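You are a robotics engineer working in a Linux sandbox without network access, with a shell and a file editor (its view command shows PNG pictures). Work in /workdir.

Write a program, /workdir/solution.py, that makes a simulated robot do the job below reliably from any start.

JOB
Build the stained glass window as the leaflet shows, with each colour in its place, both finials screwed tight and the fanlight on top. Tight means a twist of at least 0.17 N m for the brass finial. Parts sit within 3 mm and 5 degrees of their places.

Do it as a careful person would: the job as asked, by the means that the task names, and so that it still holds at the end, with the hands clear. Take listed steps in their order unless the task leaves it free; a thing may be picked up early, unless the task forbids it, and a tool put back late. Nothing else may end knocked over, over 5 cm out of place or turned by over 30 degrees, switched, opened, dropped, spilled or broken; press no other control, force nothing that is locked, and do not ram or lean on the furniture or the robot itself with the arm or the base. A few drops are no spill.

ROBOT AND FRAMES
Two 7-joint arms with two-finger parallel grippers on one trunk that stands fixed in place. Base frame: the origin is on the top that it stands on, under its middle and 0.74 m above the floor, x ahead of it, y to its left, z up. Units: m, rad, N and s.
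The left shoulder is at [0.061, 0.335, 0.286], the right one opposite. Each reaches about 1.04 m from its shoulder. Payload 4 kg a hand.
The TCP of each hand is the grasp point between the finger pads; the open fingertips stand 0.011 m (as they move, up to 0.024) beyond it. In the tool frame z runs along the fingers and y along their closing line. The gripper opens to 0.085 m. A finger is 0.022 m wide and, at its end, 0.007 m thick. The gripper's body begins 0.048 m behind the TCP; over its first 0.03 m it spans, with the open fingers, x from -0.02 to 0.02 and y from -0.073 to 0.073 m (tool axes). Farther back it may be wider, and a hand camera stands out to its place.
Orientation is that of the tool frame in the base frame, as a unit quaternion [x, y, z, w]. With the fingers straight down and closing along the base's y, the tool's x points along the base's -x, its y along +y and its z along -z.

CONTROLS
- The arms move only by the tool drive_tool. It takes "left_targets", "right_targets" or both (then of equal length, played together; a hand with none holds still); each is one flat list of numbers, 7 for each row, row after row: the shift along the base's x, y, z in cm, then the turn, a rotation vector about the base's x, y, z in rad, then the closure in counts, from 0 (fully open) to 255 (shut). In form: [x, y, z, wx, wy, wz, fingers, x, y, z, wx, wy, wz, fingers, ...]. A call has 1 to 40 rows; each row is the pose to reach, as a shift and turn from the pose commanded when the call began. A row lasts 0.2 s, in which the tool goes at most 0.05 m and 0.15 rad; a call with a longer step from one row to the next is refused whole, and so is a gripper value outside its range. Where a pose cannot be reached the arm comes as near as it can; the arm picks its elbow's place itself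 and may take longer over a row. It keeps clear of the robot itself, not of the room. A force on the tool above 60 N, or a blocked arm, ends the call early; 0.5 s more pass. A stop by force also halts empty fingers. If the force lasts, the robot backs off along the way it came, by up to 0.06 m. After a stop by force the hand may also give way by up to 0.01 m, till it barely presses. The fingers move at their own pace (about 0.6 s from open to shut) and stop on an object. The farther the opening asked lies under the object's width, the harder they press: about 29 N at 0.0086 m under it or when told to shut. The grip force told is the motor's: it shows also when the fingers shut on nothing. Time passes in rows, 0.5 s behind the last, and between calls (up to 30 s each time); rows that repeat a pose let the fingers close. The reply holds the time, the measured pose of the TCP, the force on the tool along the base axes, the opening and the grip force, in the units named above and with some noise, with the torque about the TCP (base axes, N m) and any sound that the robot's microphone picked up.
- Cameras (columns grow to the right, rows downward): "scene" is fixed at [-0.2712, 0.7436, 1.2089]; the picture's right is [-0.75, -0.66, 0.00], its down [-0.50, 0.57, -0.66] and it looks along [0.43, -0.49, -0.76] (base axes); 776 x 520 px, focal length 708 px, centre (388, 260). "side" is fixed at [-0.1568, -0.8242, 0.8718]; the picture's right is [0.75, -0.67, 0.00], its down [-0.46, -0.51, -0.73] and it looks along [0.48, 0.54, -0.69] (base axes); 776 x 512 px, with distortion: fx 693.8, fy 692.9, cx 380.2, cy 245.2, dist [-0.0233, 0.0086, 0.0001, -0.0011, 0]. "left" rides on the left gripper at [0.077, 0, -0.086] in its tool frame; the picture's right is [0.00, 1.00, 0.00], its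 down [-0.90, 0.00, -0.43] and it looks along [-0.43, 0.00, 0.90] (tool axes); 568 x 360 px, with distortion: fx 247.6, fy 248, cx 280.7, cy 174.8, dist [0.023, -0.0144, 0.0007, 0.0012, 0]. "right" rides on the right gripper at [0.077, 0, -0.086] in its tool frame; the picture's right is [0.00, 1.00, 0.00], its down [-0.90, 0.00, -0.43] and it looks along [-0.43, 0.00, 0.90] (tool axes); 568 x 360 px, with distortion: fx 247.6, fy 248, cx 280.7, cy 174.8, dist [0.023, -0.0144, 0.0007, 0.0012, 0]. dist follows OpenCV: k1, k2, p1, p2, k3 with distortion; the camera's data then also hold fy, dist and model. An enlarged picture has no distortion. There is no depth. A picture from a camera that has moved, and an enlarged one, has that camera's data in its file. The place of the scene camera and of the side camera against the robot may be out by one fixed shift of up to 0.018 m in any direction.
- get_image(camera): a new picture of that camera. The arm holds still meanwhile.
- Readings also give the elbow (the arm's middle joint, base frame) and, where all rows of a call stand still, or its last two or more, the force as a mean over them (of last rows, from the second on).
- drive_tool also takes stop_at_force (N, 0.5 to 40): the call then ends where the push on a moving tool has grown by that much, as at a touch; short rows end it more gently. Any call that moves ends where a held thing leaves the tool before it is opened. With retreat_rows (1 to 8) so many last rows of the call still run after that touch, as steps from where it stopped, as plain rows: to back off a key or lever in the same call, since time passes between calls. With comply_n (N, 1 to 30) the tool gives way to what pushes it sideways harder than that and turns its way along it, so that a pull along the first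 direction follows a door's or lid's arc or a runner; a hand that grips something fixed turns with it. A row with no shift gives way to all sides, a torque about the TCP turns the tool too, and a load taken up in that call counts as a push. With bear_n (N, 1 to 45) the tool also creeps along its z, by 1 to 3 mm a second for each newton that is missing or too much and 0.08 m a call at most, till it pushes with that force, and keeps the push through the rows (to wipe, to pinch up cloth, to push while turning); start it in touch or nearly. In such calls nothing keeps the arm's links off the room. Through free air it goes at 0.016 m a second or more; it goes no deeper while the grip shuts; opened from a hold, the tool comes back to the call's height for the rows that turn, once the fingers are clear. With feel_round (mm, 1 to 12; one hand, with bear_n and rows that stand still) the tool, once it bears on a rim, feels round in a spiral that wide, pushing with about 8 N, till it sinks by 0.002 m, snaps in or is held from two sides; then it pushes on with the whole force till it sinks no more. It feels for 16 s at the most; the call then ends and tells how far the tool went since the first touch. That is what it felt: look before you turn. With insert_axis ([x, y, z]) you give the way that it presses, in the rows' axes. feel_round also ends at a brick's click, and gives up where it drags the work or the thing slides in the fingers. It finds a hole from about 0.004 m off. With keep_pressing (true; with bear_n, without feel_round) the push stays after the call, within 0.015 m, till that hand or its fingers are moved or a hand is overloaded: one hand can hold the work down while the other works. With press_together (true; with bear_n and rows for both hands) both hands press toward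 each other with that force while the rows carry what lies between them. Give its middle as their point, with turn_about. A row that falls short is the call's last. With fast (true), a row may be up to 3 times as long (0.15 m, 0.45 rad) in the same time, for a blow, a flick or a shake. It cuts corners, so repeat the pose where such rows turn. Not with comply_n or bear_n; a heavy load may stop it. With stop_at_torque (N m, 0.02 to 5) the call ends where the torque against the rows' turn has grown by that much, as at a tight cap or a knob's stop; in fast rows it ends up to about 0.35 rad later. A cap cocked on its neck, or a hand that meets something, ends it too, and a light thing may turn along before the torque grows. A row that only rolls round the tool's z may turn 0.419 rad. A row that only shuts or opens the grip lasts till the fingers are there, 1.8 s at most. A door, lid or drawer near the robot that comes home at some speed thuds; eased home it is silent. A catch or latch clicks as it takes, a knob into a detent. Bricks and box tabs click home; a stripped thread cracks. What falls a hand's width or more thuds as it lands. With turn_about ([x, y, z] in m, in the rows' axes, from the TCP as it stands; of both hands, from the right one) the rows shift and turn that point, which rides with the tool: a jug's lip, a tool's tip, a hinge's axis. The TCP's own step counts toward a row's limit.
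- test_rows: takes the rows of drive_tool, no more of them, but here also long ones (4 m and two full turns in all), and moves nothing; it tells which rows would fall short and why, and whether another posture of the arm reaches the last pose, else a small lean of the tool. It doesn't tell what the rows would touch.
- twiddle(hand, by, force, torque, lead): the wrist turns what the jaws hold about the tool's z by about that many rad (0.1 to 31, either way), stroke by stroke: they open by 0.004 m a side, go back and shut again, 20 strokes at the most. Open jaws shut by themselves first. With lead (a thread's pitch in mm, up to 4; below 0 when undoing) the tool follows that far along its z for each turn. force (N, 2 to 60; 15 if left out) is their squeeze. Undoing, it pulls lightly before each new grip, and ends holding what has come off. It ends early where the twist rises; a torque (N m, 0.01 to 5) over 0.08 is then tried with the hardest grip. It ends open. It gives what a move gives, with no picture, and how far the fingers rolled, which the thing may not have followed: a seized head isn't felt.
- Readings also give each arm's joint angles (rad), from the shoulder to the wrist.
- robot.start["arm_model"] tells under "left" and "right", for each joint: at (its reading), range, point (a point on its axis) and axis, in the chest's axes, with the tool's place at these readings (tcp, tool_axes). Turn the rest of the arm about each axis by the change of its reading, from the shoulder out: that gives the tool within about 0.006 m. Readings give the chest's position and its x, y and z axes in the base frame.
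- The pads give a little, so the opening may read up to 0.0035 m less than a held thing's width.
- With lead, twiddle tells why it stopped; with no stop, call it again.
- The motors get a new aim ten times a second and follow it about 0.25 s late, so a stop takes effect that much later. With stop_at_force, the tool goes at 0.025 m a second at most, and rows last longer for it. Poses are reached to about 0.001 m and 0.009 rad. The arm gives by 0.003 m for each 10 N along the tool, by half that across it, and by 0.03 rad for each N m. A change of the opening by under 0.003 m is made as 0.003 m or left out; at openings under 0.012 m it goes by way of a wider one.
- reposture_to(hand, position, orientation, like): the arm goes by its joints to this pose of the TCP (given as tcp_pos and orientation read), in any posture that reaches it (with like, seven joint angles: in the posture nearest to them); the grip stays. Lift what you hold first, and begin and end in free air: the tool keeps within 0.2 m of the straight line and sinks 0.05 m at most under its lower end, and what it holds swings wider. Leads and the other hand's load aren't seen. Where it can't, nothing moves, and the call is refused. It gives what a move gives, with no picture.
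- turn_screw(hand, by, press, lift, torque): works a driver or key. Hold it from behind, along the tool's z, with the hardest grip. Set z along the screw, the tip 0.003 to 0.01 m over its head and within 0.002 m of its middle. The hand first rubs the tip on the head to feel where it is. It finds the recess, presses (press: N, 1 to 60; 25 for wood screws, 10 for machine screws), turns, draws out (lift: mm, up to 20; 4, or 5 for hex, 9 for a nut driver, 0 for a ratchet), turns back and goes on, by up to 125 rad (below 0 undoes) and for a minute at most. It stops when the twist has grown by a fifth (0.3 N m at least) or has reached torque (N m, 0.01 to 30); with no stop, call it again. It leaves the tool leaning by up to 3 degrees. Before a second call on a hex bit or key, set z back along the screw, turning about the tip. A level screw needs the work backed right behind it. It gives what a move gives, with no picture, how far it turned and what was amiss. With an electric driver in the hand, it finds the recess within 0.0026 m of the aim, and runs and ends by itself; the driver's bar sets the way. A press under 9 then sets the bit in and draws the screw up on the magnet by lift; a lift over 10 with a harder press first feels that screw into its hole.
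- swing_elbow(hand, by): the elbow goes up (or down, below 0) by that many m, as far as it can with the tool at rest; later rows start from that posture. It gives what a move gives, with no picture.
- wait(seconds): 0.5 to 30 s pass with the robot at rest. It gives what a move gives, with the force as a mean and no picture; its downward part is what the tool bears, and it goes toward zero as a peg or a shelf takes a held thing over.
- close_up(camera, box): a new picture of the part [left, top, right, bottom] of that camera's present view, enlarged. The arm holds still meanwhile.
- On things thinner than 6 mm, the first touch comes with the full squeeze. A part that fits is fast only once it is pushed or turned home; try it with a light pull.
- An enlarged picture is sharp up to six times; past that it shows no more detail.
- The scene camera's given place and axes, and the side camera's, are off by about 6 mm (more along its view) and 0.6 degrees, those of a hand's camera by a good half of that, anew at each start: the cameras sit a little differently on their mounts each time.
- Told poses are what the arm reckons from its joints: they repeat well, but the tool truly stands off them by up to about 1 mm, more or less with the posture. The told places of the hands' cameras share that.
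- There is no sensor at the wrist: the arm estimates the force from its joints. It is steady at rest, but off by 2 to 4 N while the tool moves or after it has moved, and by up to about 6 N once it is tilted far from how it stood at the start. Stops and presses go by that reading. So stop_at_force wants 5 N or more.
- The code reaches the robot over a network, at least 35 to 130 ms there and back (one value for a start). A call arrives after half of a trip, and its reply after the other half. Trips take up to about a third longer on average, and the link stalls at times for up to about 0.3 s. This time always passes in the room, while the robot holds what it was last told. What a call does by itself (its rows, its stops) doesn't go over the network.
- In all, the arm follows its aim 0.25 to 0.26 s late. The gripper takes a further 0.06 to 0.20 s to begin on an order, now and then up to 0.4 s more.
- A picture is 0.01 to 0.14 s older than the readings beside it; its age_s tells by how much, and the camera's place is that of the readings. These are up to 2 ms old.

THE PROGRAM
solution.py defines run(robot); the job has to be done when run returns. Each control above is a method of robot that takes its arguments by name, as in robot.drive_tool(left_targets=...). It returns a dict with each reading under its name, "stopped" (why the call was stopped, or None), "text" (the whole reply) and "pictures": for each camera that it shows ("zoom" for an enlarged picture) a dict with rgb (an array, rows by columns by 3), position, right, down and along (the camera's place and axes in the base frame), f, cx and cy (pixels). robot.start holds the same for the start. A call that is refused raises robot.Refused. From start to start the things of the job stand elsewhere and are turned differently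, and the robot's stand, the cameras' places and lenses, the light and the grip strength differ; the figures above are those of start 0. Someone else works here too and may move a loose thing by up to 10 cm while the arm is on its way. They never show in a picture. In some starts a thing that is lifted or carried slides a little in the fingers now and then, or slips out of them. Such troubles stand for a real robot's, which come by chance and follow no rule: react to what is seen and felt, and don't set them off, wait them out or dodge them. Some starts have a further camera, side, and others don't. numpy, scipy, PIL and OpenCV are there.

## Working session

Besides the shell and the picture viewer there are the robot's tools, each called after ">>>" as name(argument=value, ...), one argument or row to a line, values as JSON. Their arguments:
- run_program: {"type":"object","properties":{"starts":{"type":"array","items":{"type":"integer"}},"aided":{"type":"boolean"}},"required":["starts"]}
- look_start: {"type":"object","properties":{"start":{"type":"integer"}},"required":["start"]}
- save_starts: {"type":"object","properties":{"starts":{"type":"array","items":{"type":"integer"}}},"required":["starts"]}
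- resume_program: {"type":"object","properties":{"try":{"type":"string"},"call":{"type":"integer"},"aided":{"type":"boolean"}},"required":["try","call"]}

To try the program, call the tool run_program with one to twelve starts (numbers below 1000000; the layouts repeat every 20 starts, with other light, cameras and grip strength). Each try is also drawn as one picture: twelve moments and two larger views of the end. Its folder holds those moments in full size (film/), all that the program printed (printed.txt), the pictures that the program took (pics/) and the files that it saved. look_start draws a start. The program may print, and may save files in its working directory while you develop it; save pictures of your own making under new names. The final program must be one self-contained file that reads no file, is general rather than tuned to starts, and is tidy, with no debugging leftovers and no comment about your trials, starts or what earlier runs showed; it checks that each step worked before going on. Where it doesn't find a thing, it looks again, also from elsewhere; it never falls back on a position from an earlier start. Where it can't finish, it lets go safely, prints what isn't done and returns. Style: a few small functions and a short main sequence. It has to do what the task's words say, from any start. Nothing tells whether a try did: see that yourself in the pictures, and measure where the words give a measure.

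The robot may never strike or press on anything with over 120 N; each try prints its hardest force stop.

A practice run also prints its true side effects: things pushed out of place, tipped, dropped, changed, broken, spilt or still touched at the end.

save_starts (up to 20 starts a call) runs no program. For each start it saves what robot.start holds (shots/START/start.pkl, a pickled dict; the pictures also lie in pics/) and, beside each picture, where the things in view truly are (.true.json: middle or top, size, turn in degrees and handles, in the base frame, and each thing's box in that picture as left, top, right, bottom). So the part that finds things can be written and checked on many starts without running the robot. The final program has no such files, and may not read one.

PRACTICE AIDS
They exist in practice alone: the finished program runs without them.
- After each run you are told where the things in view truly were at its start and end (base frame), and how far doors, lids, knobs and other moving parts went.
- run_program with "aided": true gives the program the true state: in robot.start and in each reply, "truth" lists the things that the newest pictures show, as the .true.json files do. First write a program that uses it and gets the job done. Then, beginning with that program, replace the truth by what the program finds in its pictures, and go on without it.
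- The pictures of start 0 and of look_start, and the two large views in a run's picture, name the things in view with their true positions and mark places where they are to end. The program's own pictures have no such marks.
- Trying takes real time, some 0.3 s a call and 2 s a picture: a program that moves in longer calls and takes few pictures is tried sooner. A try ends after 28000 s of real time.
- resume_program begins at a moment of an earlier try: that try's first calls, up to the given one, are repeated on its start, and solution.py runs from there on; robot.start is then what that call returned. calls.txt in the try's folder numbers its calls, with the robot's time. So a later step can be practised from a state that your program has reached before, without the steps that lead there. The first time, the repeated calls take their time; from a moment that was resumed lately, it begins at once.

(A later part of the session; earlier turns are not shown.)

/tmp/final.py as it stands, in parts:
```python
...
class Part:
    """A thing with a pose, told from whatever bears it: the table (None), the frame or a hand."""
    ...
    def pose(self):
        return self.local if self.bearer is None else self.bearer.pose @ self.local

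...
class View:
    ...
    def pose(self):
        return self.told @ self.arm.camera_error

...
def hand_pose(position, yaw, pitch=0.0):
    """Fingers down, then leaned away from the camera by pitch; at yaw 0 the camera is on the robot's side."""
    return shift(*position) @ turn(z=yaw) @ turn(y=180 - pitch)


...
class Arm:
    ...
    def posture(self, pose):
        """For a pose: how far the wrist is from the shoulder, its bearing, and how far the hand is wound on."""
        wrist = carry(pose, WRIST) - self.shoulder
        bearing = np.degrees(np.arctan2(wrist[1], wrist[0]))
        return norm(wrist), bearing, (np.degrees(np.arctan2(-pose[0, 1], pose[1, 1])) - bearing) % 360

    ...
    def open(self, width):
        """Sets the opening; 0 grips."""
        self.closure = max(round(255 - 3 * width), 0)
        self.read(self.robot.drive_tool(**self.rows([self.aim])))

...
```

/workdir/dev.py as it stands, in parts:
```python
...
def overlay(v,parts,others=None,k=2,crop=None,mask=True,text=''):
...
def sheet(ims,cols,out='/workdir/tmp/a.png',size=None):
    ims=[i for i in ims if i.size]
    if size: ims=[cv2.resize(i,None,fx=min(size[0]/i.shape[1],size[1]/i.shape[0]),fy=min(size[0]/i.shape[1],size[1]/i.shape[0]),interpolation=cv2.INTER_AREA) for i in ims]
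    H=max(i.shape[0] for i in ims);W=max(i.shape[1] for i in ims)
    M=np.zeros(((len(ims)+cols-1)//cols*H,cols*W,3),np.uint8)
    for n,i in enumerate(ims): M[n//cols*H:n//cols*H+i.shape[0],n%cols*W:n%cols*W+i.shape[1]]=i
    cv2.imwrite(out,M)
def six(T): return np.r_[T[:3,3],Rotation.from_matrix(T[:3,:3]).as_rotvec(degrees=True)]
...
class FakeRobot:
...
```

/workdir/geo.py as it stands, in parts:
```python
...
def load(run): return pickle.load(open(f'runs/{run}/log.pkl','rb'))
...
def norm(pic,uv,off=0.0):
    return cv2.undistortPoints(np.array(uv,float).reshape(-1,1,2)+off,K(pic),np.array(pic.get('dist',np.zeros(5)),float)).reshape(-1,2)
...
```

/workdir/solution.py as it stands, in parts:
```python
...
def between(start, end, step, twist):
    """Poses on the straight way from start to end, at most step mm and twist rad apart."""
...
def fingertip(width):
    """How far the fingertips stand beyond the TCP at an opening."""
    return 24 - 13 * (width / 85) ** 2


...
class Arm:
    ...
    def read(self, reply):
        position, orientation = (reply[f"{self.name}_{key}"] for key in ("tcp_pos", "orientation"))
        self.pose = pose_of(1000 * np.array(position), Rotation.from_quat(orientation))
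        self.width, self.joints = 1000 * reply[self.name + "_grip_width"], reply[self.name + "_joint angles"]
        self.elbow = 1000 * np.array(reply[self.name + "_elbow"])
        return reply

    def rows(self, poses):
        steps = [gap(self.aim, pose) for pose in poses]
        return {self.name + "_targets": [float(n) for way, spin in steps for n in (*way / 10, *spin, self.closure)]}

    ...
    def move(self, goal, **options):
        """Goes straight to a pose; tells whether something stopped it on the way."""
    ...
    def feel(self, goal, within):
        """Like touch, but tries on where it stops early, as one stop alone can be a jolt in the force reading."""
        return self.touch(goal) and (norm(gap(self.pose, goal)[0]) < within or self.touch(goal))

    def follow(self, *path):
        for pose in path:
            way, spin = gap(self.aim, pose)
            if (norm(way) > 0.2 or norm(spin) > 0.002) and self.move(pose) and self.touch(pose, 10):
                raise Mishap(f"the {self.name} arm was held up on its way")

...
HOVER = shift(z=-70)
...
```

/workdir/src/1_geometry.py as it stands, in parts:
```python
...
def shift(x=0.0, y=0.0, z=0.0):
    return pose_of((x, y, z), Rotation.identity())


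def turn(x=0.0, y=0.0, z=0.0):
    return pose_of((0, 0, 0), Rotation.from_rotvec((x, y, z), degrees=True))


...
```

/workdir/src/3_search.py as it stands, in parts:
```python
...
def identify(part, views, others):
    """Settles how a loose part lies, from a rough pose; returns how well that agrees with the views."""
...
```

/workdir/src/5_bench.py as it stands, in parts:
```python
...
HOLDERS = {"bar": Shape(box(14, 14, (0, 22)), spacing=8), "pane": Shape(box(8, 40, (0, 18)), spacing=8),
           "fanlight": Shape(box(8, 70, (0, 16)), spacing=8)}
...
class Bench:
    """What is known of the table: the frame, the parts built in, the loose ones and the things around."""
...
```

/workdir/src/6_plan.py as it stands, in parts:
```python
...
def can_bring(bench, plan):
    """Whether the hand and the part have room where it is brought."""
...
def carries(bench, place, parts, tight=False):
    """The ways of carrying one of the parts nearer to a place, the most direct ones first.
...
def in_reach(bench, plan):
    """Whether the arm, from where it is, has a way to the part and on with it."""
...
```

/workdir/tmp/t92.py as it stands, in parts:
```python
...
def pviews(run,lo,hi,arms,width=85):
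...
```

View /workdir/tmp/a.png

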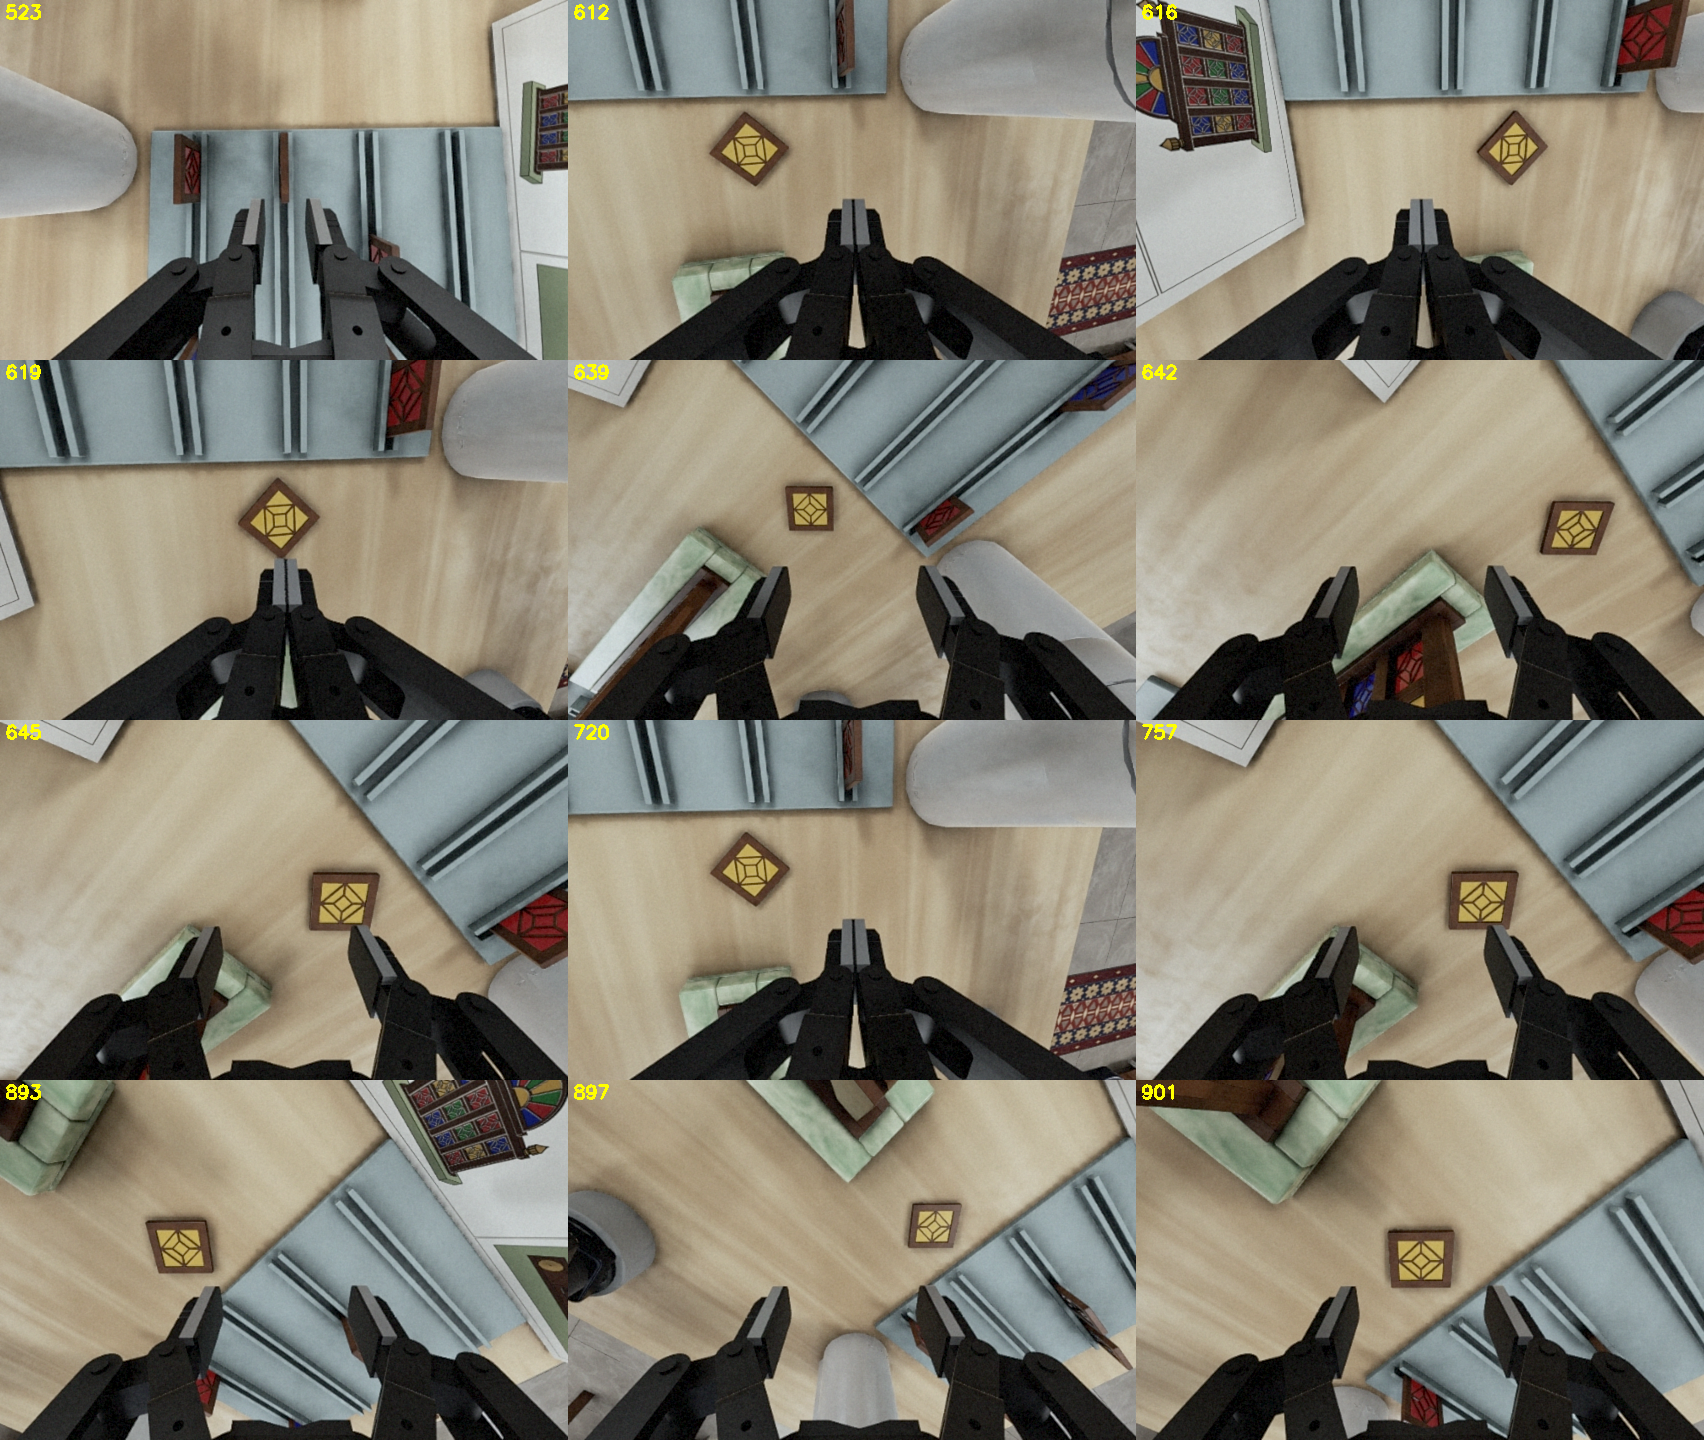

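```bash
cd /workdir && cat > tmp/t93.py <<'E'
import sys; sys.path.insert(0,'/workdir/tmp')
from t92 import *
run='043_start127'
def mkb():
    F,L,E,P=pickle.load(open('/workdir/tmp/s127.pkl','rb'))
    b=Bench(FakeRobot()); b.frame.local=F; b.leaflet=Part('leaflet',L)
    for a,e in zip(b.arms,E): a.camera_error=e; a.rest=hand_pose((300,620*a.side,430),180); a.park=lambda:True
    for _ in range(10): b.built.append(b.open_places.pop(0))
    keep=[(165,-343),(165,-503),(315,-423),(314,-503)]
    b.loose=[Part(k,p,None,c) for k,p,c in P if k in('rail','fanlight','finial') or k=='pane' and any(norm(p[:2,3]-q)<8 for q in keep)]
    b.fixtures+=[Part('holder',shift(z=-p[2,3])@p,shape=HOLDERS[k]) for k,p,c in P if k in HOLDERS]
    return b
def rest(b):
    for a in b.arms: a.pose=a.aim=a.rest; a.width=85
if __name__=='__main__':
  b=mkb(); A={a.name:a for a in b.arms}
  for lo,hi,w in ((612,619,0),(612,645,None),(893,901,66)):
    V=pviews(run,612,619,A,0)+pviews(run,639,645,A,66) if w is None else pviews(run,lo,hi,A,w)
    p=Part('pane',shift(261,-246,3.1)@turn(z=45)@turn(y=90)@shift(z=-25),None,'yellow')
    q=identify(p,V,[b.frame,b.leaflet]+b.built+b.loose); print(lo,q,p.middle,p.pose[:3,0],six(p.pose))
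  sheet([overlay(v,[p],[b.frame,b.leaflet]+b.built+b.loose,3,p) for v in V],3)
  rest(b); b.loose.append(p)
  n=0
  for pl in carries(b,b.open_places[0],[p]):
    ok=can_bring(b,pl); n+=1
    if ok or n<5: print(ok,pl.arm.name,pl.purpose,six(pl.hand),pl.arm.posture(pl.hand),six(pl.goal), ok and in_reach(b,pl))
    if n>150: break
  print(n)
E
time ./py tmp/t93.py | cut -c1-260 | head -70
```

```text
612 0.9325842696629213 [ 250.8  -255.28    3.37] [ 0.01  0.01 -1.  ] [ 233.48 -273.31    3.14  -35.92   84.12   36.13]
612 0.6679316888045541 [ 256.64 -249.91    3.61] [ 0.01  0.01 -1.  ] [ 238.93 -267.55    3.25  -35.03   84.04   35.01]
893 0.9430604982206405 [ 261.06 -245.74    3.38] [ 0.   -0.01 -1.  ] [ 243.35 -228.09    3.24   34.74   84.76  -35.42]
True left hand over [ 269.6  -237.17   20.56  166.12   68.98   -0.46] (np.float64(609.9043526244534), np.float64(-69.82130501975101), np.float64(294.9230372881629)) [429.87  46.71 173.16  35.18 -35.18  84.92] True
True left hand over [ 269.6  -237.17   20.56   68.92 -165.96    0.19] (np.float64(609.9043526244535), np.float64(-69.82130501975102), np.float64(114.92303728816293)) [429.87  46.71 173.16  35.18 -35.18  84.92] True
True left hand over [ 269.6  -237.17   20.56   68.92 -165.96    0.19] (np.float64(609.9043526244535), np.float64(-69.82130501975102), np.float64(114.92303728816293)) [429.87  46.71 173.16  35.18  35.18 -84.92] True
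True left hand over [ 269.6  -237.17   20.56  166.12   68.98   -0.46] (np.float64(609.9043526244534), np.float64(-69.82130501975101), np.float64(294.9230372881629)) [429.87  46.71 173.16  35.18  35.18 -84.92] True
True left hand over [ 269.6  -237.17   20.56  166.12   68.98   -0.46] (np.float64(609.9043526244534), np.float64(-69.82130501975101), np.float64(294.9230372881629)) [429.93  46.68 273.16  35.18 -35.18  84.92] True
True left hand over [ 269.6  -237.17   20.56   68.92 -165.96    0.19] (np.float64(609.9043526244535), np.float64(-69.82130501975102), np.float64(114.92303728816293)) [429.93  46.68 273.16  35.18 -35.18  84.92] True
True left hand over [ 269.6  -237.17   20.56   68.92 -165.96    0.19] (np.float64(609.9043526244535), np.float64(-69.82130501975102), np.float64(114.92303728816293)) [429.93  46.68 273.16  35.18  35.18 -84.92] True
True left hand over [ 269.6  -237.17   20.56  166.12   68.98   -0.46] (np.float64(609.9043526244534), np.float64(-69.82130501975101), np.float64(294.9230372881629)) [429.93  46.68 273.16  35.18  35.18 -84.92] True
True left hand over [ 269.6  -237.17   20.56  166.12   68.98   -0.46] (np.float64(609.9043526244534), np.float64(-69.82130501975101), np.float64(294.9230372881629)) [339.96  46.85 333.21  35.18 -35.18  84.92] True
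True left hand over [ 269.6  -237.17   20.56   68.92 -165.96    0.19] (np.float64(609.9043526244535), np.float64(-69.82130501975102), np.float64(114.92303728816293)) [339.96  46.85 333.21  35.18 -35.18  84.92] True
True left hand over [ 269.6  -237.17   20.56   68.92 -165.96    0.19] (np.float64(609.9043526244535), np.float64(-69.82130501975102), np.float64(114.92303728816293)) [339.96  46.85 333.21  35.18  35.18 -84.92] True
True left hand over [ 269.6  -237.17   20.56  166.12   68.98   -0.46] (np.float64(609.9043526244534), np.float64(-69.82130501975101), np.float64(294.9230372881629)) [339.96  46.85 333.21  35.18  35.18 -84.92] True
12
real	0m17.996s
user	0m10.436s
sys	0m0.205s
```

```bash
cd /workdir && cat exp/hooks.py exp/mix.py; sed -n '555,580p;660,690p' runs/043_start127/calls.txt | tr '\n' ';'; grep -l drag runs/*/printed.txt | head -30
```

```text
# ======================= dev hooks =======================
import pickle, time, traceback
np.set_printoptions(precision=2, suppress=True, linewidth=200)
LOG, STATE = [], dict(tag="", truth=None, time=0, calls=0, bench=None, seen={})
T0, CAP = time.time(), 5000
def six(T): return np.r_[T[:3,3], Rotation.from_matrix(T[:3,:3]).as_rotvec(degrees=True)]
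def say(*a): print("#%d t=%.0f" % (STATE["calls"], STATE["time"]), *a)
class Spy:
    def __init__(s, robot): s._r = robot; s.start = robot.start; s.Refused = robot.Refused
    def __getattr__(s, name):
        f = getattr(s._r, name)
        def call(**kw):
            STATE["calls"] += 1
            if time.time() - T0 > CAP: raise Enough
            try: r = f(**kw)
            except s.Refused as e:
                say("   REFUSED", name, str(e)[:200]); raise
            if "time" in r: STATE["time"] = r["time"]
            if r.get("truth"): STATE["truth"] = r["truth"]
            if name in ("swing_elbow", "reposture_to"):
                a = next(a for a in STATE["bench"].arms if a.name == kw["hand"])
                if name == "swing_elbow" or abs(a.joints[0]) > 2 or abs(a.joints[2]) > 1.5: say("    posture", name, a.name, np.array(a.joints), a.elbow, "->", np.array(r[a.name + "_joint angles"]), np.array(r[a.name + "_elbow"]) * 1000, "tcp moved", (np.array(r[a.name + "_tcp_pos"]) * 1000 - a.pose[:3, 3]).round(1))
            if name != "test_rows":
                extra = [l for l in r["text"].split("\n") if l.startswith("heard") or "out of reach" in l]
                if name == "twiddle": extra = [l for l in r["text"].split("\n") if "rolled" in l or "heard" in l] + [r[kw["hand"] + "_tcp_pos"].__repr__()]
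                if r.get("stopped") or extra: say("   ", name, (r.get("stopped") or "")[:70], [e[:260] for e in extra])
            elif "every row is in reach" not in r["text"]: say("    unreachable:", r["text"][:110].replace("\n", " "))
            return r
        return call
def scene(b): return [(p.kind, p.pose, p.colour, getattr(p.bearer, "name", None) or getattr(p.bearer, "kind", None), p.local) for p in [b.frame, b.leaflet, *b.built, *b.loose] if p] if b else []
OUT = open("log.pks", "wb")
def flush():
    if LOG and LOG[-1]: pickle.dump(LOG[-1], OUT); OUT.flush(); LOG[-1] = None
_view_init = View.__init__
def _logged(self, picture, arm):
    _view_init(self, picture, arm); self.index = len(LOG)
    flush()
    LOG.append(dict(tag=STATE["tag"], hand=arm.name, pose=arm.pose, width=arm.width, pic=picture, error=arm.camera_error, truth=STATE["truth"], call=STATE["calls"], time=STATE["time"], before=scene(STATE["bench"])))
View.__init__ = _logged
_bench_init = Bench.__init__
def _bi(self, robot): _bench_init(self, robot); STATE["bench"] = self
Bench.__init__ = _bi
def wrap(name, before=None, after=None, tag=False):
    f = globals()[name]
    def g(*a, **k):
        old = STATE["tag"]
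        if tag: STATE["tag"] = name
        memo = before(*a, **k) if before else None
        try: r = f(*a, **k)
        finally:
            STATE["tag"] = old
            if tag and LOG and LOG[-1]: LOG[-1].setdefault("after", scene(STATE["bench"]))
        if after: after(r, memo, *a, **k)
        return r
    globals()[name] = g
def true_off(part):
    c = [(norm(np.array(t["centre"]) * 1000 - part.middle), t) for t in STATE["truth"] or [] if part.kind in t["name"]]
    if not c: return ""
    d, t = min(c, key=lambda e: e[0])
    return "true-est %s tilt %s" % (np.array(t["centre"]) * 1000 - part.middle, t.get("tilt")) if d < 40 else "no truth near"
QUAL = []
wrap("fit", after=lambda r, m, part, *a, **k: QUAL.append(round(float(r), 2)))
wrap("identify", after=lambda r, m, p, *a: setattr(p, "quality", float(r)))
wrap("sits", after=lambda r, m, b, p, v, n: len(v) > 1 and say("sits in survey", p, r, QUAL[-1]))
wrap("sweep", tag=True); wrap("calibrate", tag=True, after=lambda r, m, arm, frame, v: say("calibrated", arm.name, round(r, 2), six(arm.camera_error), six(frame.pose)))
def _surveyed(r, m, b, stray):
    say("survey: frame", six(b.frame.pose)[[0, 1, 5]], "leaflet", six(b.leaflet.pose)[[0, 1, 5]], len(b.loose), "loose of", len(b.open_places), "pic", len(LOG) - 1)
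    for p in b.loose:
        if p.kind not in ("pane", "bar") or p.pose[2, 2] < .99 or getattr(p, "quality", 1) < .6: say("    ", p, p.middle.round(), "up", p.pose[:3, 2], round(getattr(p, "quality", 0), 2), true_off(p))
wrap("survey", after=_surveyed, tag=True)
wrap("advance", before=lambda b, place: say("==== place", place, place.local[1:3, 3]))
wrap("look_round", tag=True)
def _ident(r, m, part, views, others):
    if STATE["tag"] == "inspect":
        say("inspected", part, "q", round(r, 2), "moved", (part.middle - m[0]).round(1), "turned", round(angle(m[1][:3, 2], part.pose[:3, 2])), round(angle(m[1][:3, 0], part.pose[:3, 0])), "up", part.pose[:3, 2], true_off(part), "pics", views[0].index, views[-1].index, len(views))
        LOG[-1]["after"] = scene(STATE["bench"])
wrap("identify", before=lambda p, *a: (p.middle, p.pose), after=_ident)
wrap("inspect", tag=True)
wrap("pick", tag=True, before=lambda b, p, lift: say("pick", p.arm.name, p.part, p.part.middle.round(), p.purpose, "approach", p.hand[:3, 2], "cam", p.hand[:3, 0], "goal", p.goal[:3, 3].round()), after=lambda r, m, b, p, lift: say("picked w=%.1f" % p.arm.width, "off plan", (inv(p.held) @ p.part.local)[:3, 3]) if r else print("fingers blocked"))
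wrap("look_at_window", before=lambda b, *a: b.frame.pose, after=lambda r, m, b, *a: say("   frame q", QUAL[-1], "moved", six(inv(m) @ b.frame.pose)[[0, 1, 2, 5]], "pic", r.index))
wrap("see_held", before=lambda b, arm, v: arm.held.local, after=lambda r, m, b, arm, v: say("   held q", QUAL[-1], "moved", six(inv(m) @ arm.held.local), true_off(arm.held)))
wrap("leaning", after=lambda r, m, b, place, v: place.kind == "pane" and say("   lean", r[:2]))
wrap("lower_in", tag=True, after=lambda r, m, b, arm, place, *a: say("   in" if r else "   NOT IN", (inv(place.pose) @ arm.held.pose)[:3, 3]))
wrap("is_filled", tag=True, after=lambda r, m, b, arm, place: say("   filled" if r else "   NOT FILLED", "q", QUAL[-1], true_off(place)))
wrap("set_down", tag=True, before=lambda b, arm, goal: say("set down", arm.held, six(goal)))
wrap("sound", before=lambda arm, *a: arm.held.local, after=lambda r, m, arm, *a: say("   sounded", six(inv(m) @ arm.held.local)[:3]))
wrap("screw_on", after=lambda r, m, *a: say("   screwed", r))
def dump():
    flush(); print("peak MB", __import__("resource").getrusage(0).ru_maxrss // 1024, "cpu", round(time.process_time())); print("\n" * 3000)
class Enough(BaseException): pass
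def _limit(b):
    STATE["n"] = STATE.get("n", 0) + 1
    if STATE["n"] > LIMIT: raise Enough
wrap("let_go", before=_limit)
def run(robot):
    t = time.time()
    try: build(Spy(robot))
    except Enough: print("ENOUGH")
    except Exception: traceback.print_exc(file=__import__("sys").stdout)
    finally: print("real", round(time.time() - t)); dump()
LIMIT = 3
SIG = {3: [0.4593, 0.0213, 0.3645, 0.5229, -0.4934, 0.2881], 8: [0.4533, 0.0794, 0.3074, 0.5299, -0.4812, 0.2873], 5: [0.4566, 0.0515, 0.3643, 0.4543, -0.2987, 0.3228], 17: [0.4588, 0.0398, 0.3653, 0.4572, -0.3583, 0.2929], 9: [0.5435, 0.0061, 0.2894, 0.5049, -0.4498, 0.2736], 2: [0.5378, 0.0776, 0.3122, 0.379, -0.2605, 0.3465], 11: [0.3691, 0.0736, 0.3563, 0.4027, -0.3653, 0.2998], 13: [0.4599, 0.0005, 0.3643, 0.4377, -0.3226, 0.3169], 6: [0.541, 0.0521, 0.2983, 0.3858, -0.2519, 0.3588], 14: [0.4561, 0.0597, 0.3651, 0.5077, -0.3961, 0.257], 19: [0.4566, 0.0536, 0.3643, 0.3925, -0.3764, 0.35], 7: [0.4583, -0.0374, 0.3652, 0.4793, -0.439, 0.3248], 0: [0.5366, 0.0851, 0.306, 0.308, -0.7236, 0.264], 10: [0.4563, 0.0556, 0.3648, 0.4268, -0.338, 0.2957], 18: [0.4525, 0.081, 0.3542, 0.4563, -0.2966, 0.2706], 15: [0.5406, 0.0546, 0.303, 0.3707, -0.2718, 0.3554], 12: [0.54, 0.0641, 0.31, 0.397, -0.3714, 0.3364], 16: [0.452, 0.0817, 0.3415, 0.4473, -0.3088, 0.2758], 4: [0.459, 0.03, 0.3644, 0.5381, -0.407, 0.2942], 1: [0.4598, 0.0068, 0.3649, 0.46, -0.4017, 0.3641]}
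LIMIT, MODE, DROPS = 12, {}, Counter()
_run = run
def run(robot):
    here = np.r_[robot.start["left_tcp_pos"], robot.start["right_tcp_pos"]]
    MODE.update(next((MODES[k] for k in SIG if k in MODES and norm(here - SIG[k]) < 0.002), MODES.get("*", {})))
    globals()["LIMIT"] = MODE.get("limit", LIMIT)
    _run(robot)
_see = see_held
def see_held(bench, arm, view):
    kind = arm.held.kind
    DROPS[kind] += 1
    if DROPS[kind] in MODE.get("drop", {}).get(kind, ()):
        say("DROPPING", kind); print("dropped on purpose")
        arm.robot.drive_tool(**{arm.name + "_targets": [0, 0, 0, 0, 0, 0, 150] * 2})
        arm.open(0); arm.move(shift(z=5) @ arm.aim)
    return _see(bench, arm, view)
_advance = advance
def advance(bench, place):
    fallen = any(p.kind == "pane" and p.pose[2, 2] < 0.9 for p in bench.loose)
    if place.kind in MODE.get("skip", ()) and (place.kind != "pane" or len(bench.built) >= 3 + MODE.get("panes", 0) and not fallen):
        bench.open_places[:] = [p for p in bench.open_places if p.kind != place.kind]
        return
    _advance(bench, place)
def _torque(r, m, arm):
    if not (r and MODE.get("torque")): return
    arm.open(0)
    base = arm.pose
    for a in (0, .01, .02, .03, .045, .06, .09, .12, 0.1):
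        goal = base @ turn(z=np.degrees(a))
        rep = arm.read(arm.robot.drive_tool(**arm.rows([goal] * 4))); arm.aim = goal
        say("    torque test", a, "turned %.3f" % np.radians(six(inv(base) @ arm.pose)[5]), rep[arm.name + "_ft_torque"])
wrap("screw_on", after=_torque)
_advance2, NADV = advance, [0]
def advance(bench, place):
    NADV[0] += 1
    what = MODE.get("fool", {}).get(NADV[0])
    if what:
        say("FOOLING", what); print("fooled on purpose")
        for p in ([bench.frame] if what[0] == "frame" else [p for p in bench.loose if p.kind == what[0]]):
            p.local = shift(*what[1:3]) @ p.local @ turn(z=what[3])
    _advance2(bench, place)
_pick, NPICK = pick, Counter()
def pick(bench, plan, lift):
    r = _pick(bench, plan, lift)
    arm, kind = plan.arm, plan.part.kind
    if r and plan.purpose == "build" and plan.part.home is not None:
        NPICK[kind] += 1
        off = MODE.get("tip", {}).get((kind, NPICK[kind]))
        if off:
            say("TIPPING", kind); print("dropped on purpose")
            arm.move(shift(*off) @ arm.aim)
            arm.robot.drive_tool(**{arm.name + "_targets": [0, 0, 0, 0, 0, 0, 150] * 2})
            arm.open(0); arm.move(shift(z=5) @ arm.aim)
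    return r
def _prebuilt(r, m, b, views):
    for _ in range(MODE.pop("built", 0)): b.built.append(b.open_places.pop(0))
wrap("find_frame", after=_prebuilt)
wrap("drag", tag=True, before=lambda b, p: say("drag", p.arm.name, p.part, p.part.middle.round(), "->", Part(p.part.kind, p.goal).middle.round()))
wrap("square_up", before=lambda b, bar: bar.pose, after=lambda r, m, b, bar: say("   squared by %.1f" % six(inv(m) @ bar.pose)[5]))
_pick3, FUSE, RNG = pick, [None, 0], []
def pick(bench, plan, lift):
    r = _pick3(bench, plan, lift)
    if not RNG: RNG.append(np.random.default_rng(int(bench.arms[0].robot.start["pictures"]["left"]["rgb"].sum())))
    FUSE[0] = None
    if r and lift and (plan.purpose == "build" and plan.part.home is not None or "fuse" not in MODE) and FUSE[1] < MODE.get("most", 4) and RNG[0].random() < MODE.get("rand", {}).get(plan.part.kind, 0):
        FUSE[0] = int(RNG[0].integers(*MODE.get("fuse", (1, 16)))); FUSE[1] += 1
    return r
_move = Arm.move
def _fused(self, goal, **options):
    if self.held and FUSE[0] is not None and not options:
        poses = between(self.aim, goal, 40, 0.13)
        if FUSE[0] < len(poses):
            k = FUSE[0]; FUSE[0] = None
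            rows = self.rows(poses[:k + 1] + [poses[k]] * 2)
            for i in range(k, k + 3): rows[self.name + "_targets"][7 * i + 6] = max(255 - 3 * (self.width + 14), 0)
            say("DROPPING", self.held, "from", carry(poses[k] @ self.held.local, self.held.shape.middle).round())
            self.read(self.robot.drive_tool(**rows)); self.aim = self.pose
            _held, self.held = self.held, None
            _move(self, shift(z=5) @ self.aim); self.open(0); self.held = _held
            if self.width < 2: raise Mishap(f"DROPPED the {self.held} on purpose")
            return _move(self, goal)
        FUSE[0] -= len(poses)
    elif options: FUSE[0] = None
    return _move(self, goal, **options)
Arm.move = _fused
def _last(r, m, part, views, masks):
    if len(views) == 1 and STATE["tag"] == "inspect" and part in STATE["bench"].loose: say("   last view %.2f" % r)
wrap("agreement", after=_last)
555 681.0 s get_image;556 682.8 s drive_tool;557 689.3 s reposture_to;558 712.4 s test_rows;559 713.8 s drive_tool;560 714.0 s test_rows;561 715.6 s drive_tool;562 717.2 s drive_tool;563 718.8 s drive_tool;564 720.3 s drive_tool;565 722.4 s swing_elbow;566 723.7 s drive_tool;567 723.8 s get_image;568 724.0 s test_rows;569 725.7 s drive_tool;570 727.5 s swing_elbow;571 727.6 s get_image;572 727.8 s test_rows;573 729.0 s drive_tool;574 729.0 s get_image;575 733.8 s drive_tool;576 743.1 s reposture_to;577 743.3 s test_rows;578 743.5 s test_rows;579 745.2 s drive_tool;580 747.0 s drive_tool;660 849.1 s drive_tool;661 849.1 s get_image;662 850.9 s drive_tool;663 854.0 s reposture_to;664 871.5 s test_rows;665 872.9 s drive_tool;666 873.0 s test_rows;667 874.8 s drive_tool;668 876.5 s drive_tool;669 878.1 s drive_tool;670 880.3 s swing_elbow;671 880.4 s get_image;672 880.5 s test_rows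;673 882.8 s drive_tool;674 884.8 s swing_elbow;675 884.9 s get_image;676 887.9 s drive_tool;677 896.3 s reposture_to;678 896.4 s test_rows;679 898.1 s drive_tool;680 899.9 s drive_tool;681 901.8 s drive_tool;682 901.9 s get_image;683 906.2 s drive_tool;684 915.4 s reposture_to;685 915.6 s test_rows;686 915.8 s test_rows;687 917.5 s drive_tool;688 919.6 s drive_tool;689 921.4 s drive_tool;690 925.5 s drive_tool;runs/034_start68/printed.txt
runs/035_start74/printed.txt
runs/035_start76/printed.txt
runs/038_start90/printed.txt
runs/038_start95/printed.txt
runs/041_start108/printed.txt
runs/041_start109/printed.txt
runs/041_start112/printed.txt
```

```bash
cd /workdir && for f in $(grep -l drag runs/*/printed.txt); do echo $f; grep -A9 " drag " $f | grep -v posture | grep -E "drag|inspected|drive_tool|survey|not where|up \[" | cut -c1-210 | head -12; done; sed -n '575,600p;684,705p' runs/043_start127/calls.txt | tr '\n' ';'; python3 - <<'E'
import pickle,glob
s=pickle.load(open(sorted(glob.glob('/workdir/shots/*/start.pkl'))[0],'rb'))
import pprint; pprint.pprint(s['arm_model']['right'],width=200)
E
```

```text
runs/034_start68/printed.txt
#196 t=887 drag right bar [331. -54.  10.] -> [279. -36.  10.]
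#203 t=913     drive_tool stopped in row 3 (right hand): the force on the tool changed by as muc []
#222 t=942 inspected bar q 0.8 moved [ 2.5  2.7 -0.2] turned 2 6 up [ 0.02 -1.    0.01]  pics 52 54 3
runs/035_start74/printed.txt
#290 t=468 drag right bar [319. -59.  11.] -> [267. -42.  11.]
#297 t=496     drive_tool stopped in row 3 (right hand): the force on the tool changed by as muc []
#316 t=524 inspected bar q 0.82 moved [ 0.9 -1.7 -1.6] turned 1 7 up [-0.01 -1.    0.01]  pics 62 64 3
runs/035_start76/printed.txt
#2013 t=3454 drag left finial [442.   2.  12.] -> [487.  34.  12.]
#2021 t=3491     drive_tool stopped in row 3 (left hand): the force on the tool changed by as much []
#2924 t=4672 drag left finial [441.   2.  18.] -> [486.  34.  18.]
#2932 t=4713     drive_tool stopped in row 3 (left hand): the force on the tool changed by as much []
runs/038_start90/printed.txt
#282 t=415 drag right bar [318.  -8.  11.] -> [264. -14.  11.]
#289 t=430     drive_tool stopped in row 3 (right hand): the force on the tool changed by as muc []
#308 t=460 inspected bar q 0.37 moved [-1.  -1.1 -1.5] turned 3 4 up [ 0.05 -1.    0.01]  pics 62 64 3
the bar is not where it was
runs/038_start95/printed.txt
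#1604 t=2412 drag left fanlight [232.   1.   4.] -> [250.  53.   4.]
#1610 t=2424     drive_tool stopped in row 3 (left hand): the force on the tool changed by as much []
#1628 t=2443 inspected fanlight q -0.5 moved [-0.7 -1.4 16.6] turned 4 16 up [-1.   -0.04 -0.06]  pics 318 320 3
the fanlight is not where it was
runs/041_start108/printed.txt
#502 t=672 drag left fanlight [571. 304.   8.] -> [577. 249.   8.]
#507 t=684     drive_tool stopped in row 3 (left hand): the force on the tool changed by as much []
#524 t=703 inspected fanlight q 0.97 moved [-1.4  5.9 -0.2] turned 0 1 up [ 0.97  0.23 -0.1 ]  pics 102 104 3
#530 t=711     drive_tool stopped in row 1 (left hand): the force on the tool changed by as much []
runs/041_start109/printed.txt
#357 t=487 drag left fanlight [544. 327.  14.] -> [553. 273.  14.]
#362 t=498     drive_tool stopped in row 3 (left hand): the force on the tool changed by as much []
#379 t=518 inspected fanlight q 0.92 moved [-1.2 20.2 -4.4] turned 6 6 up [ 0.99  0.06 -0.14]  pics 72 74 3
#394 t=546 inspected fanlight q 0.88 moved [-0.  -0.5  0.1] turned 0 0 up [ 0.99  0.05 -0.14]  pics 72 77 6
#397 t=554 drag left fanlight [552. 293.   9.] -> [561. 239.   9.]
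#402 t=566     drive_tool stopped in row 3 (left hand): the force on the tool changed by as much []
#420 t=586 inspected fanlight q 0.94 moved [ 0.1  3.9 -0.9] turned 1 1 up [ 0.99  0.06 -0.12]  pics 78 80 3
#426 t=594     drive_tool stopped in row 1 (left hand): the force on the tool changed by as much []
runs/041_start112/printed.txt
#581 t=745 drag left fanlight [440. 308.  22.] -> [476. 267.  22.]
#586 t=756     drive_tool stopped in row 3 (left hand): the force on the tool changed by as much []
#604 t=776 inspected fanlight q 0.07 moved [-0.5 -3.2 -2.3] turned 16 14 up [-0.98 -0.2   0.02]  pics 126 128 3
the fanlight is not where it was
#668 t=839 sits in survey fanlight False 0.02
#668 t=839 survey: frame [380.75  19.95  -0.03] leaflet [ 528.45 -409.48    0.62] 15 loose of 1 pic 146
#668 t=839      finial [293. 273.  26.] up [ 0.04 -0.01  1.  ] 0.93 
#668 t=839      finial [250. 374.  19.] up [ 0.09 -1.   -0.02] 0.86 
#684 t=886 drag left fanlight [442. 307.  22.] -> [477. 265.  22.]
#689 t=898     drive_tool stopped in row 3 (left hand): the force on the tool changed by as much []
#707 t=918 inspected fanlight q 0.06 moved [ 1.9 -0.3  6. ] turned 6 6 up [-0.94 -0.    0.34]  pics 150 152 3
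the fanlight is not where it was
575 733.8 s drive_tool;576 743.1 s reposture_to;577 743.3 s test_rows;578 743.5 s test_rows;579 745.2 s drive_tool;580 747.0 s drive_tool;581 748.9 s drive_tool;582 753.1 s drive_tool;583 754.1 s drive_tool;584 755.1 s drive_tool;585 757.5 s drive_tool;586 766.9 s reposture_to;587 768.1 s test_rows;588 769.5 s drive_tool;589 769.6 s test_rows;590 771.2 s drive_tool;591 772.7 s drive_tool;592 774.1 s drive_tool;593 774.2 s get_image;594 774.4 s test_rows;595 776.5 s drive_tool;596 776.6 s get_image;597 776.7 s test_rows;598 777.9 s drive_tool;599 778.0 s get_image;600 778.8 s drive_tool;684 915.4 s reposture_to;685 915.6 s test_rows;686 915.8 s test_rows;687 917.5 s drive_tool;688 919.6 s drive_tool;689 921.4 s drive_tool;690 925.5 s drive_tool;691 926.5 s drive_tool;692 927.4 s drive_tool;693 929.8 s drive_tool;694 939.3 s reposture_to;695 941.2 s test_rows;696 942.4 s drive_tool;697 942.5 s test_rows;698 944.0 s drive_tool;699 945.6 s drive_tool;700 947.3 s drive_tool;701 947.3 s get_image;702 947.5 s test_rows;703 950.1 s drive_tool;704 950.2 s get_image;705 950.4 s test_rows;{'at': [-1.22068, 0.43022, -0.31817, 1.47376, 0.1391, 1.25926, -2.25671],
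 'axis': [[0.0, 0.0, 1.0], [0.9394, 0.3429, 0.0], [-0.143, 0.3918, -0.9089], [0.7947, 0.5928, 0.1305], [-0.601, 0.7383, 0.3062], [0.7752, 0.6317, -0.0015], [0.0009, 0.0012, 1.0]],
 'point': [[0.06, -0.33, -0.1283], [0.055, -0.3318, 0.0], [0.0791, -0.4165, 0.1912], [0.1142, -0.4951, 0.3833], [0.2445, -0.6452, 0.3203], [0.3083, -0.7233, 0.2879], [0.3083, -0.7234, 0.1204]],
 'range': [[-3.05433, 3.05433], [-2.19911, 2.19911], [-3.05433, 3.05433], [0.03491, 2.53073], [-3.05433, 3.05433], [-2.04204, 2.04204], [-3.05433, 3.05433]],
 'slides': [False, False, False, False, False, False, False],
 'tcp': [0.3082, -0.7236, -0.0216],
 'tool_axes': [[-1.0, 0.0022, 0.0009], [0.0022, 1.0, -0.0012], [-0.0009, -0.0012, -1.0]]}
```

```bash
cd /workdir && cat > exp/dragtest.py <<'E'

def run(robot):
    np.set_printoptions(precision=1, suppress=True)
    arm = Arm(robot, "right"); arm.closure = 255
    def where():
        r = robot.get_image(camera="right")
        c = [np.array(t["centre"]) * 1000 for t in r["truth"] if "pane" in t["name"] and t["centre"][2] < 0.008]
        return c[0]
    def trial(name, yaw, lean, sign, step, press, sink=0):
        p = where()
        hand = shift(p[0], p[1], 14.2) @ turn(0, lean) @ hand_pose((0, 0, fingertip(0)), yaw)
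        arm.follow(shift(z=130 - arm.aim[2, 3]) @ arm.aim, hand @ HOVER)
        arm.feel(hand @ shift(z=20), 20)
        z0 = arm.pose[2, 3]; f0 = robot.wait(seconds=0.5)["right_ft_force"]
        if sink: arm.move(shift(z=-sink) @ arm.aim)
        goal = shift(45 * sign, 0, 0) @ arm.aim
        r = arm.read(robot.drive_tool(**arm.rows(between(arm.aim, goal, step, .1)), **(dict(bear_n=press) if press else {}))); arm.aim = arm.pose
        z1 = arm.pose[2, 3]
        arm.follow(arm.aim @ HOVER)
        print(name, "yaw", yaw, "lean", lean, "sign", sign, "step", step, "press", press, "sink", sink, "| z %.1f %.1f" % (z0, z1), np.array(f0), np.array(r["right_ft_force"]), (r["stopped"] or "")[:60], "moved", where() - p)
    for v in [(90, 15, 40, 8, 0), (90, 15, 4, 8, 0), (90, 15, 4, 15, 0), (90, 15, 4, 0, 1.5), (135, 15, 4, 8, 0), (180, 15, 40, 8, 0), (180, 15, 4, 8, 0), (180, 15, 4, 15, 0), (180, 15, 4, 0, 1.5)]:
        for _ in range(1):
            try:
                for k in range(2):
                    trial("", v[0], v[1], 1 if where()[0] < 280 else -1, *v[2:])
            except Exception as e: print("EXC", repr(e)[:200])
E
(cat src/*.py; cat exp/dragtest.py) > solution.py; python3 -m py_compile solution.py
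```

```text
(no output)
```

>>> resume_program(
  try="043_start127",
  call=581,
  aided=true,
)

```text
start 127: the program ran to its end; ended at 943 s after 166 calls; force stops 0; side effects: none; picture: runs/044_start127/film.png
truly, at the start (base frame, m): orosi window frame middle [0.28, 0.02, 0.103], turned -90.0 degrees; grooved bar middle [0.29, 0.37, 0.102], turned -90.0 degrees; grooved bar middle [0.29, 0.31, 0.102], turned -90.0 degrees; grooved bar middle [0.29, 0.25, 0.102], turned -90.0 degrees; red pane middle [0.316, -0.423, 0.033], turned -90.0 degrees; blue pane middle [0.317, -0.503, 0.033], turned -90.0 degrees; blue pane middle [0.392, -0.502, 0.033], turned -90.0 degrees; red pane middle [0.391, -0.342, 0.033], turned -90.0 degrees; yellow pane middle [0.241, -0.343, 0.033], turned -90.0 degrees; green pane middle [0.166, -0.424, 0.033], turned -90.0 degrees; green pane middle [0.241, -0.423, 0.033], turned -90.0 degrees; yellow pane middle [0.391, -0.422, 0.033], turned -90.0 degrees; blue pane middle [0.316, -0.343, 0.033], turned -90.0 degrees; red pane middle [0.165, -0.344, 0.033], turned -90.0 degrees; red pane middle [0.242, -0.503, 0.033], turned -90.0 degrees; blue pane middle [0.167, -0.504, 0.033], turned -90.0 degrees
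truly, at the end (base frame, m): orosi window frame middle [0.28, 0.02, 0.103], turned -90.0 degrees; grooved bar middle [0.28, 0.02, 0.1], turned -90.0 degrees; grooved bar middle [0.28, 0.081, 0.1], turned -90.0 degrees; grooved bar middle [0.28, -0.042, 0.1], turned -90.0 degrees; red pane middle [0.317, -0.422, 0.033], turned -90.0 degrees; blue pane middle [0.318, -0.502, 0.033], turned -90.0 degrees; blue pane middle [0.28, -0.011, 0.055], turned -90.0 degrees; red pane middle [0.281, 0.111, 0.055], turned -90.0 degrees; yellow pane middle [0.294, -0.252, 0.003], turned 45.0 degrees; green pane middle [0.28, 0.051, 0.105], turned -90.0 degrees; green pane middle [0.281, -0.012, 0.105], turned -90.0 degrees; yellow pane middle [0.28, -0.072, 0.105], turned -90.0 degrees; blue pane middle [0.28, 0.051, 0.055], turned -90.0 degrees; red pane middle [0.166, -0.344, 0.033], turned -89.0 degrees; red pane middle [0.28, -0.072, 0.055], turned -90.0 degrees; blue pane middle [0.167, -0.504, 0.033], turned -90.0 degrees
 yaw 90 lean 15 sign 1 step 40 press 8 sink 0 | z 30.2 29.9 [ 0.  -2.3  2.4] [-8.  -1.  20.5]  moved [23. -1.  0.]
 yaw 90 lean 15 sign 1 step 40 press 8 sink 0 | z 30.2 30.1 [ 1.1 -2.1  1.5] [-5.1 -0.4 18.7]  moved [21. -1.  0.]
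 yaw 90 lean 15 sign -1 step 4 press 8 sink 0 | z 30.0 30.1 [ 1.7 -1.7  2. ] [ 5.4 -1.1  3.7]  moved [-33.   1.   0.]
 yaw 90 lean 15 sign 1 step 4 press 8 sink 0 | z 30.2 30.0 [ 0.6 -1.9  5.3] [-6.4 -1.4 13.6]  moved [37. -1.  0.]
 yaw 90 lean 15 sign -1 step 4 press 15 sink 0 | z 30.2 30.2 [ 1.9 -0.9  3.7] [ 6.9 -3.3 10.1]  moved [-33.   2.   0.]
 yaw 90 lean 15 sign 1 step 4 press 15 sink 0 | z 30.2 29.9 [ 0.8 -2.   3.3] [-6.8 -2.9 19.4]  moved [37. -1.  0.]
 yaw 90 lean 15 sign -1 step 4 press 0 sink 1.5 | z 30.4 30.1 [ 1.6 -1.6  3.5] [ 5.5 -1.8  6.9]  moved [-34.   1.   0.]
 yaw 90 lean 15 sign 1 step 4 press 0 sink 1.5 | z 30.2 30.1 [ 0.7 -1.   3.9] [-4.2  0.4  8.2]  moved [36.  0.  0.]
 yaw 135 lean 15 sign -1 step 4 press 8 sink 0 | z 31.8 32.1 [ 2.4 -2.6  3.7] [ 5.7 -1.5  3.8]  moved [-35.   0.   0.]
 yaw 135 lean 15 sign 1 step 4 press 8 sink 0 | z 32.0 31.6 [ 3.2 -3.1  3.2] [-4.4 -1.5 12.6]  moved [38.  0.  0.]
 yaw 180 lean 15 sign -1 step 40 press 8 sink 0 | z 32.0 34.3 [ 2.1 -0.9  2.6] [ 3.6 -2.1  2.7]  moved [-8.  0.  0.]
 yaw 180 lean 15 sign -1 step 40 press 8 sink 0 | z 32.0 34.3 [ 1.3 -0.6  1.2] [ 2.5 -0.5  1.1]  moved [-7.  1.  0.]
 yaw 180 lean 15 sign -1 step 4 press 8 sink 0 | z 32.0 31.9 [ 0.5 -2.9  1.7] [ 2.6 -1.1  6.2]  moved [-30.   1.   0.]
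 yaw 180 lean 15 sign 1 step 4 press 8 sink 0 | z 32.0 31.9 [ 2.1 -0.9  0.6] [-4.2 -0.8 10.9]  moved [35.  0.  0.]
 yaw 180 lean 15 sign -1 step 4 press 15 sink 0 | z 31.8 31.7 [ 0.9 -0.4  2.4] [ 6.7 -0.9  9.4]  moved [-34.   1.   0.]
 yaw 180 lean 15 sign 1 step 4 press 15 sink 0 | z 32.0 32.0 [ 0.9 -0.9  1.2] [-7.6 -0.8 18.9]  moved [38.  0.  0.]
 yaw 180 lean 15 sign -1 step 4 press 0 sink 1.5 | z 31.9 31.9 [ 2.3 -1.2  2. ] [ 5.8 -1.8  6.4]  moved [-35.   1.   0.]
 yaw 180 lean 15 sign 1 step 4 press 0 sink 1.5 | z 32.0 31.9 [ 0.8 -1.7  2.7] [-0.2 -1.   6.4]  moved [27. -1.  0.]
```

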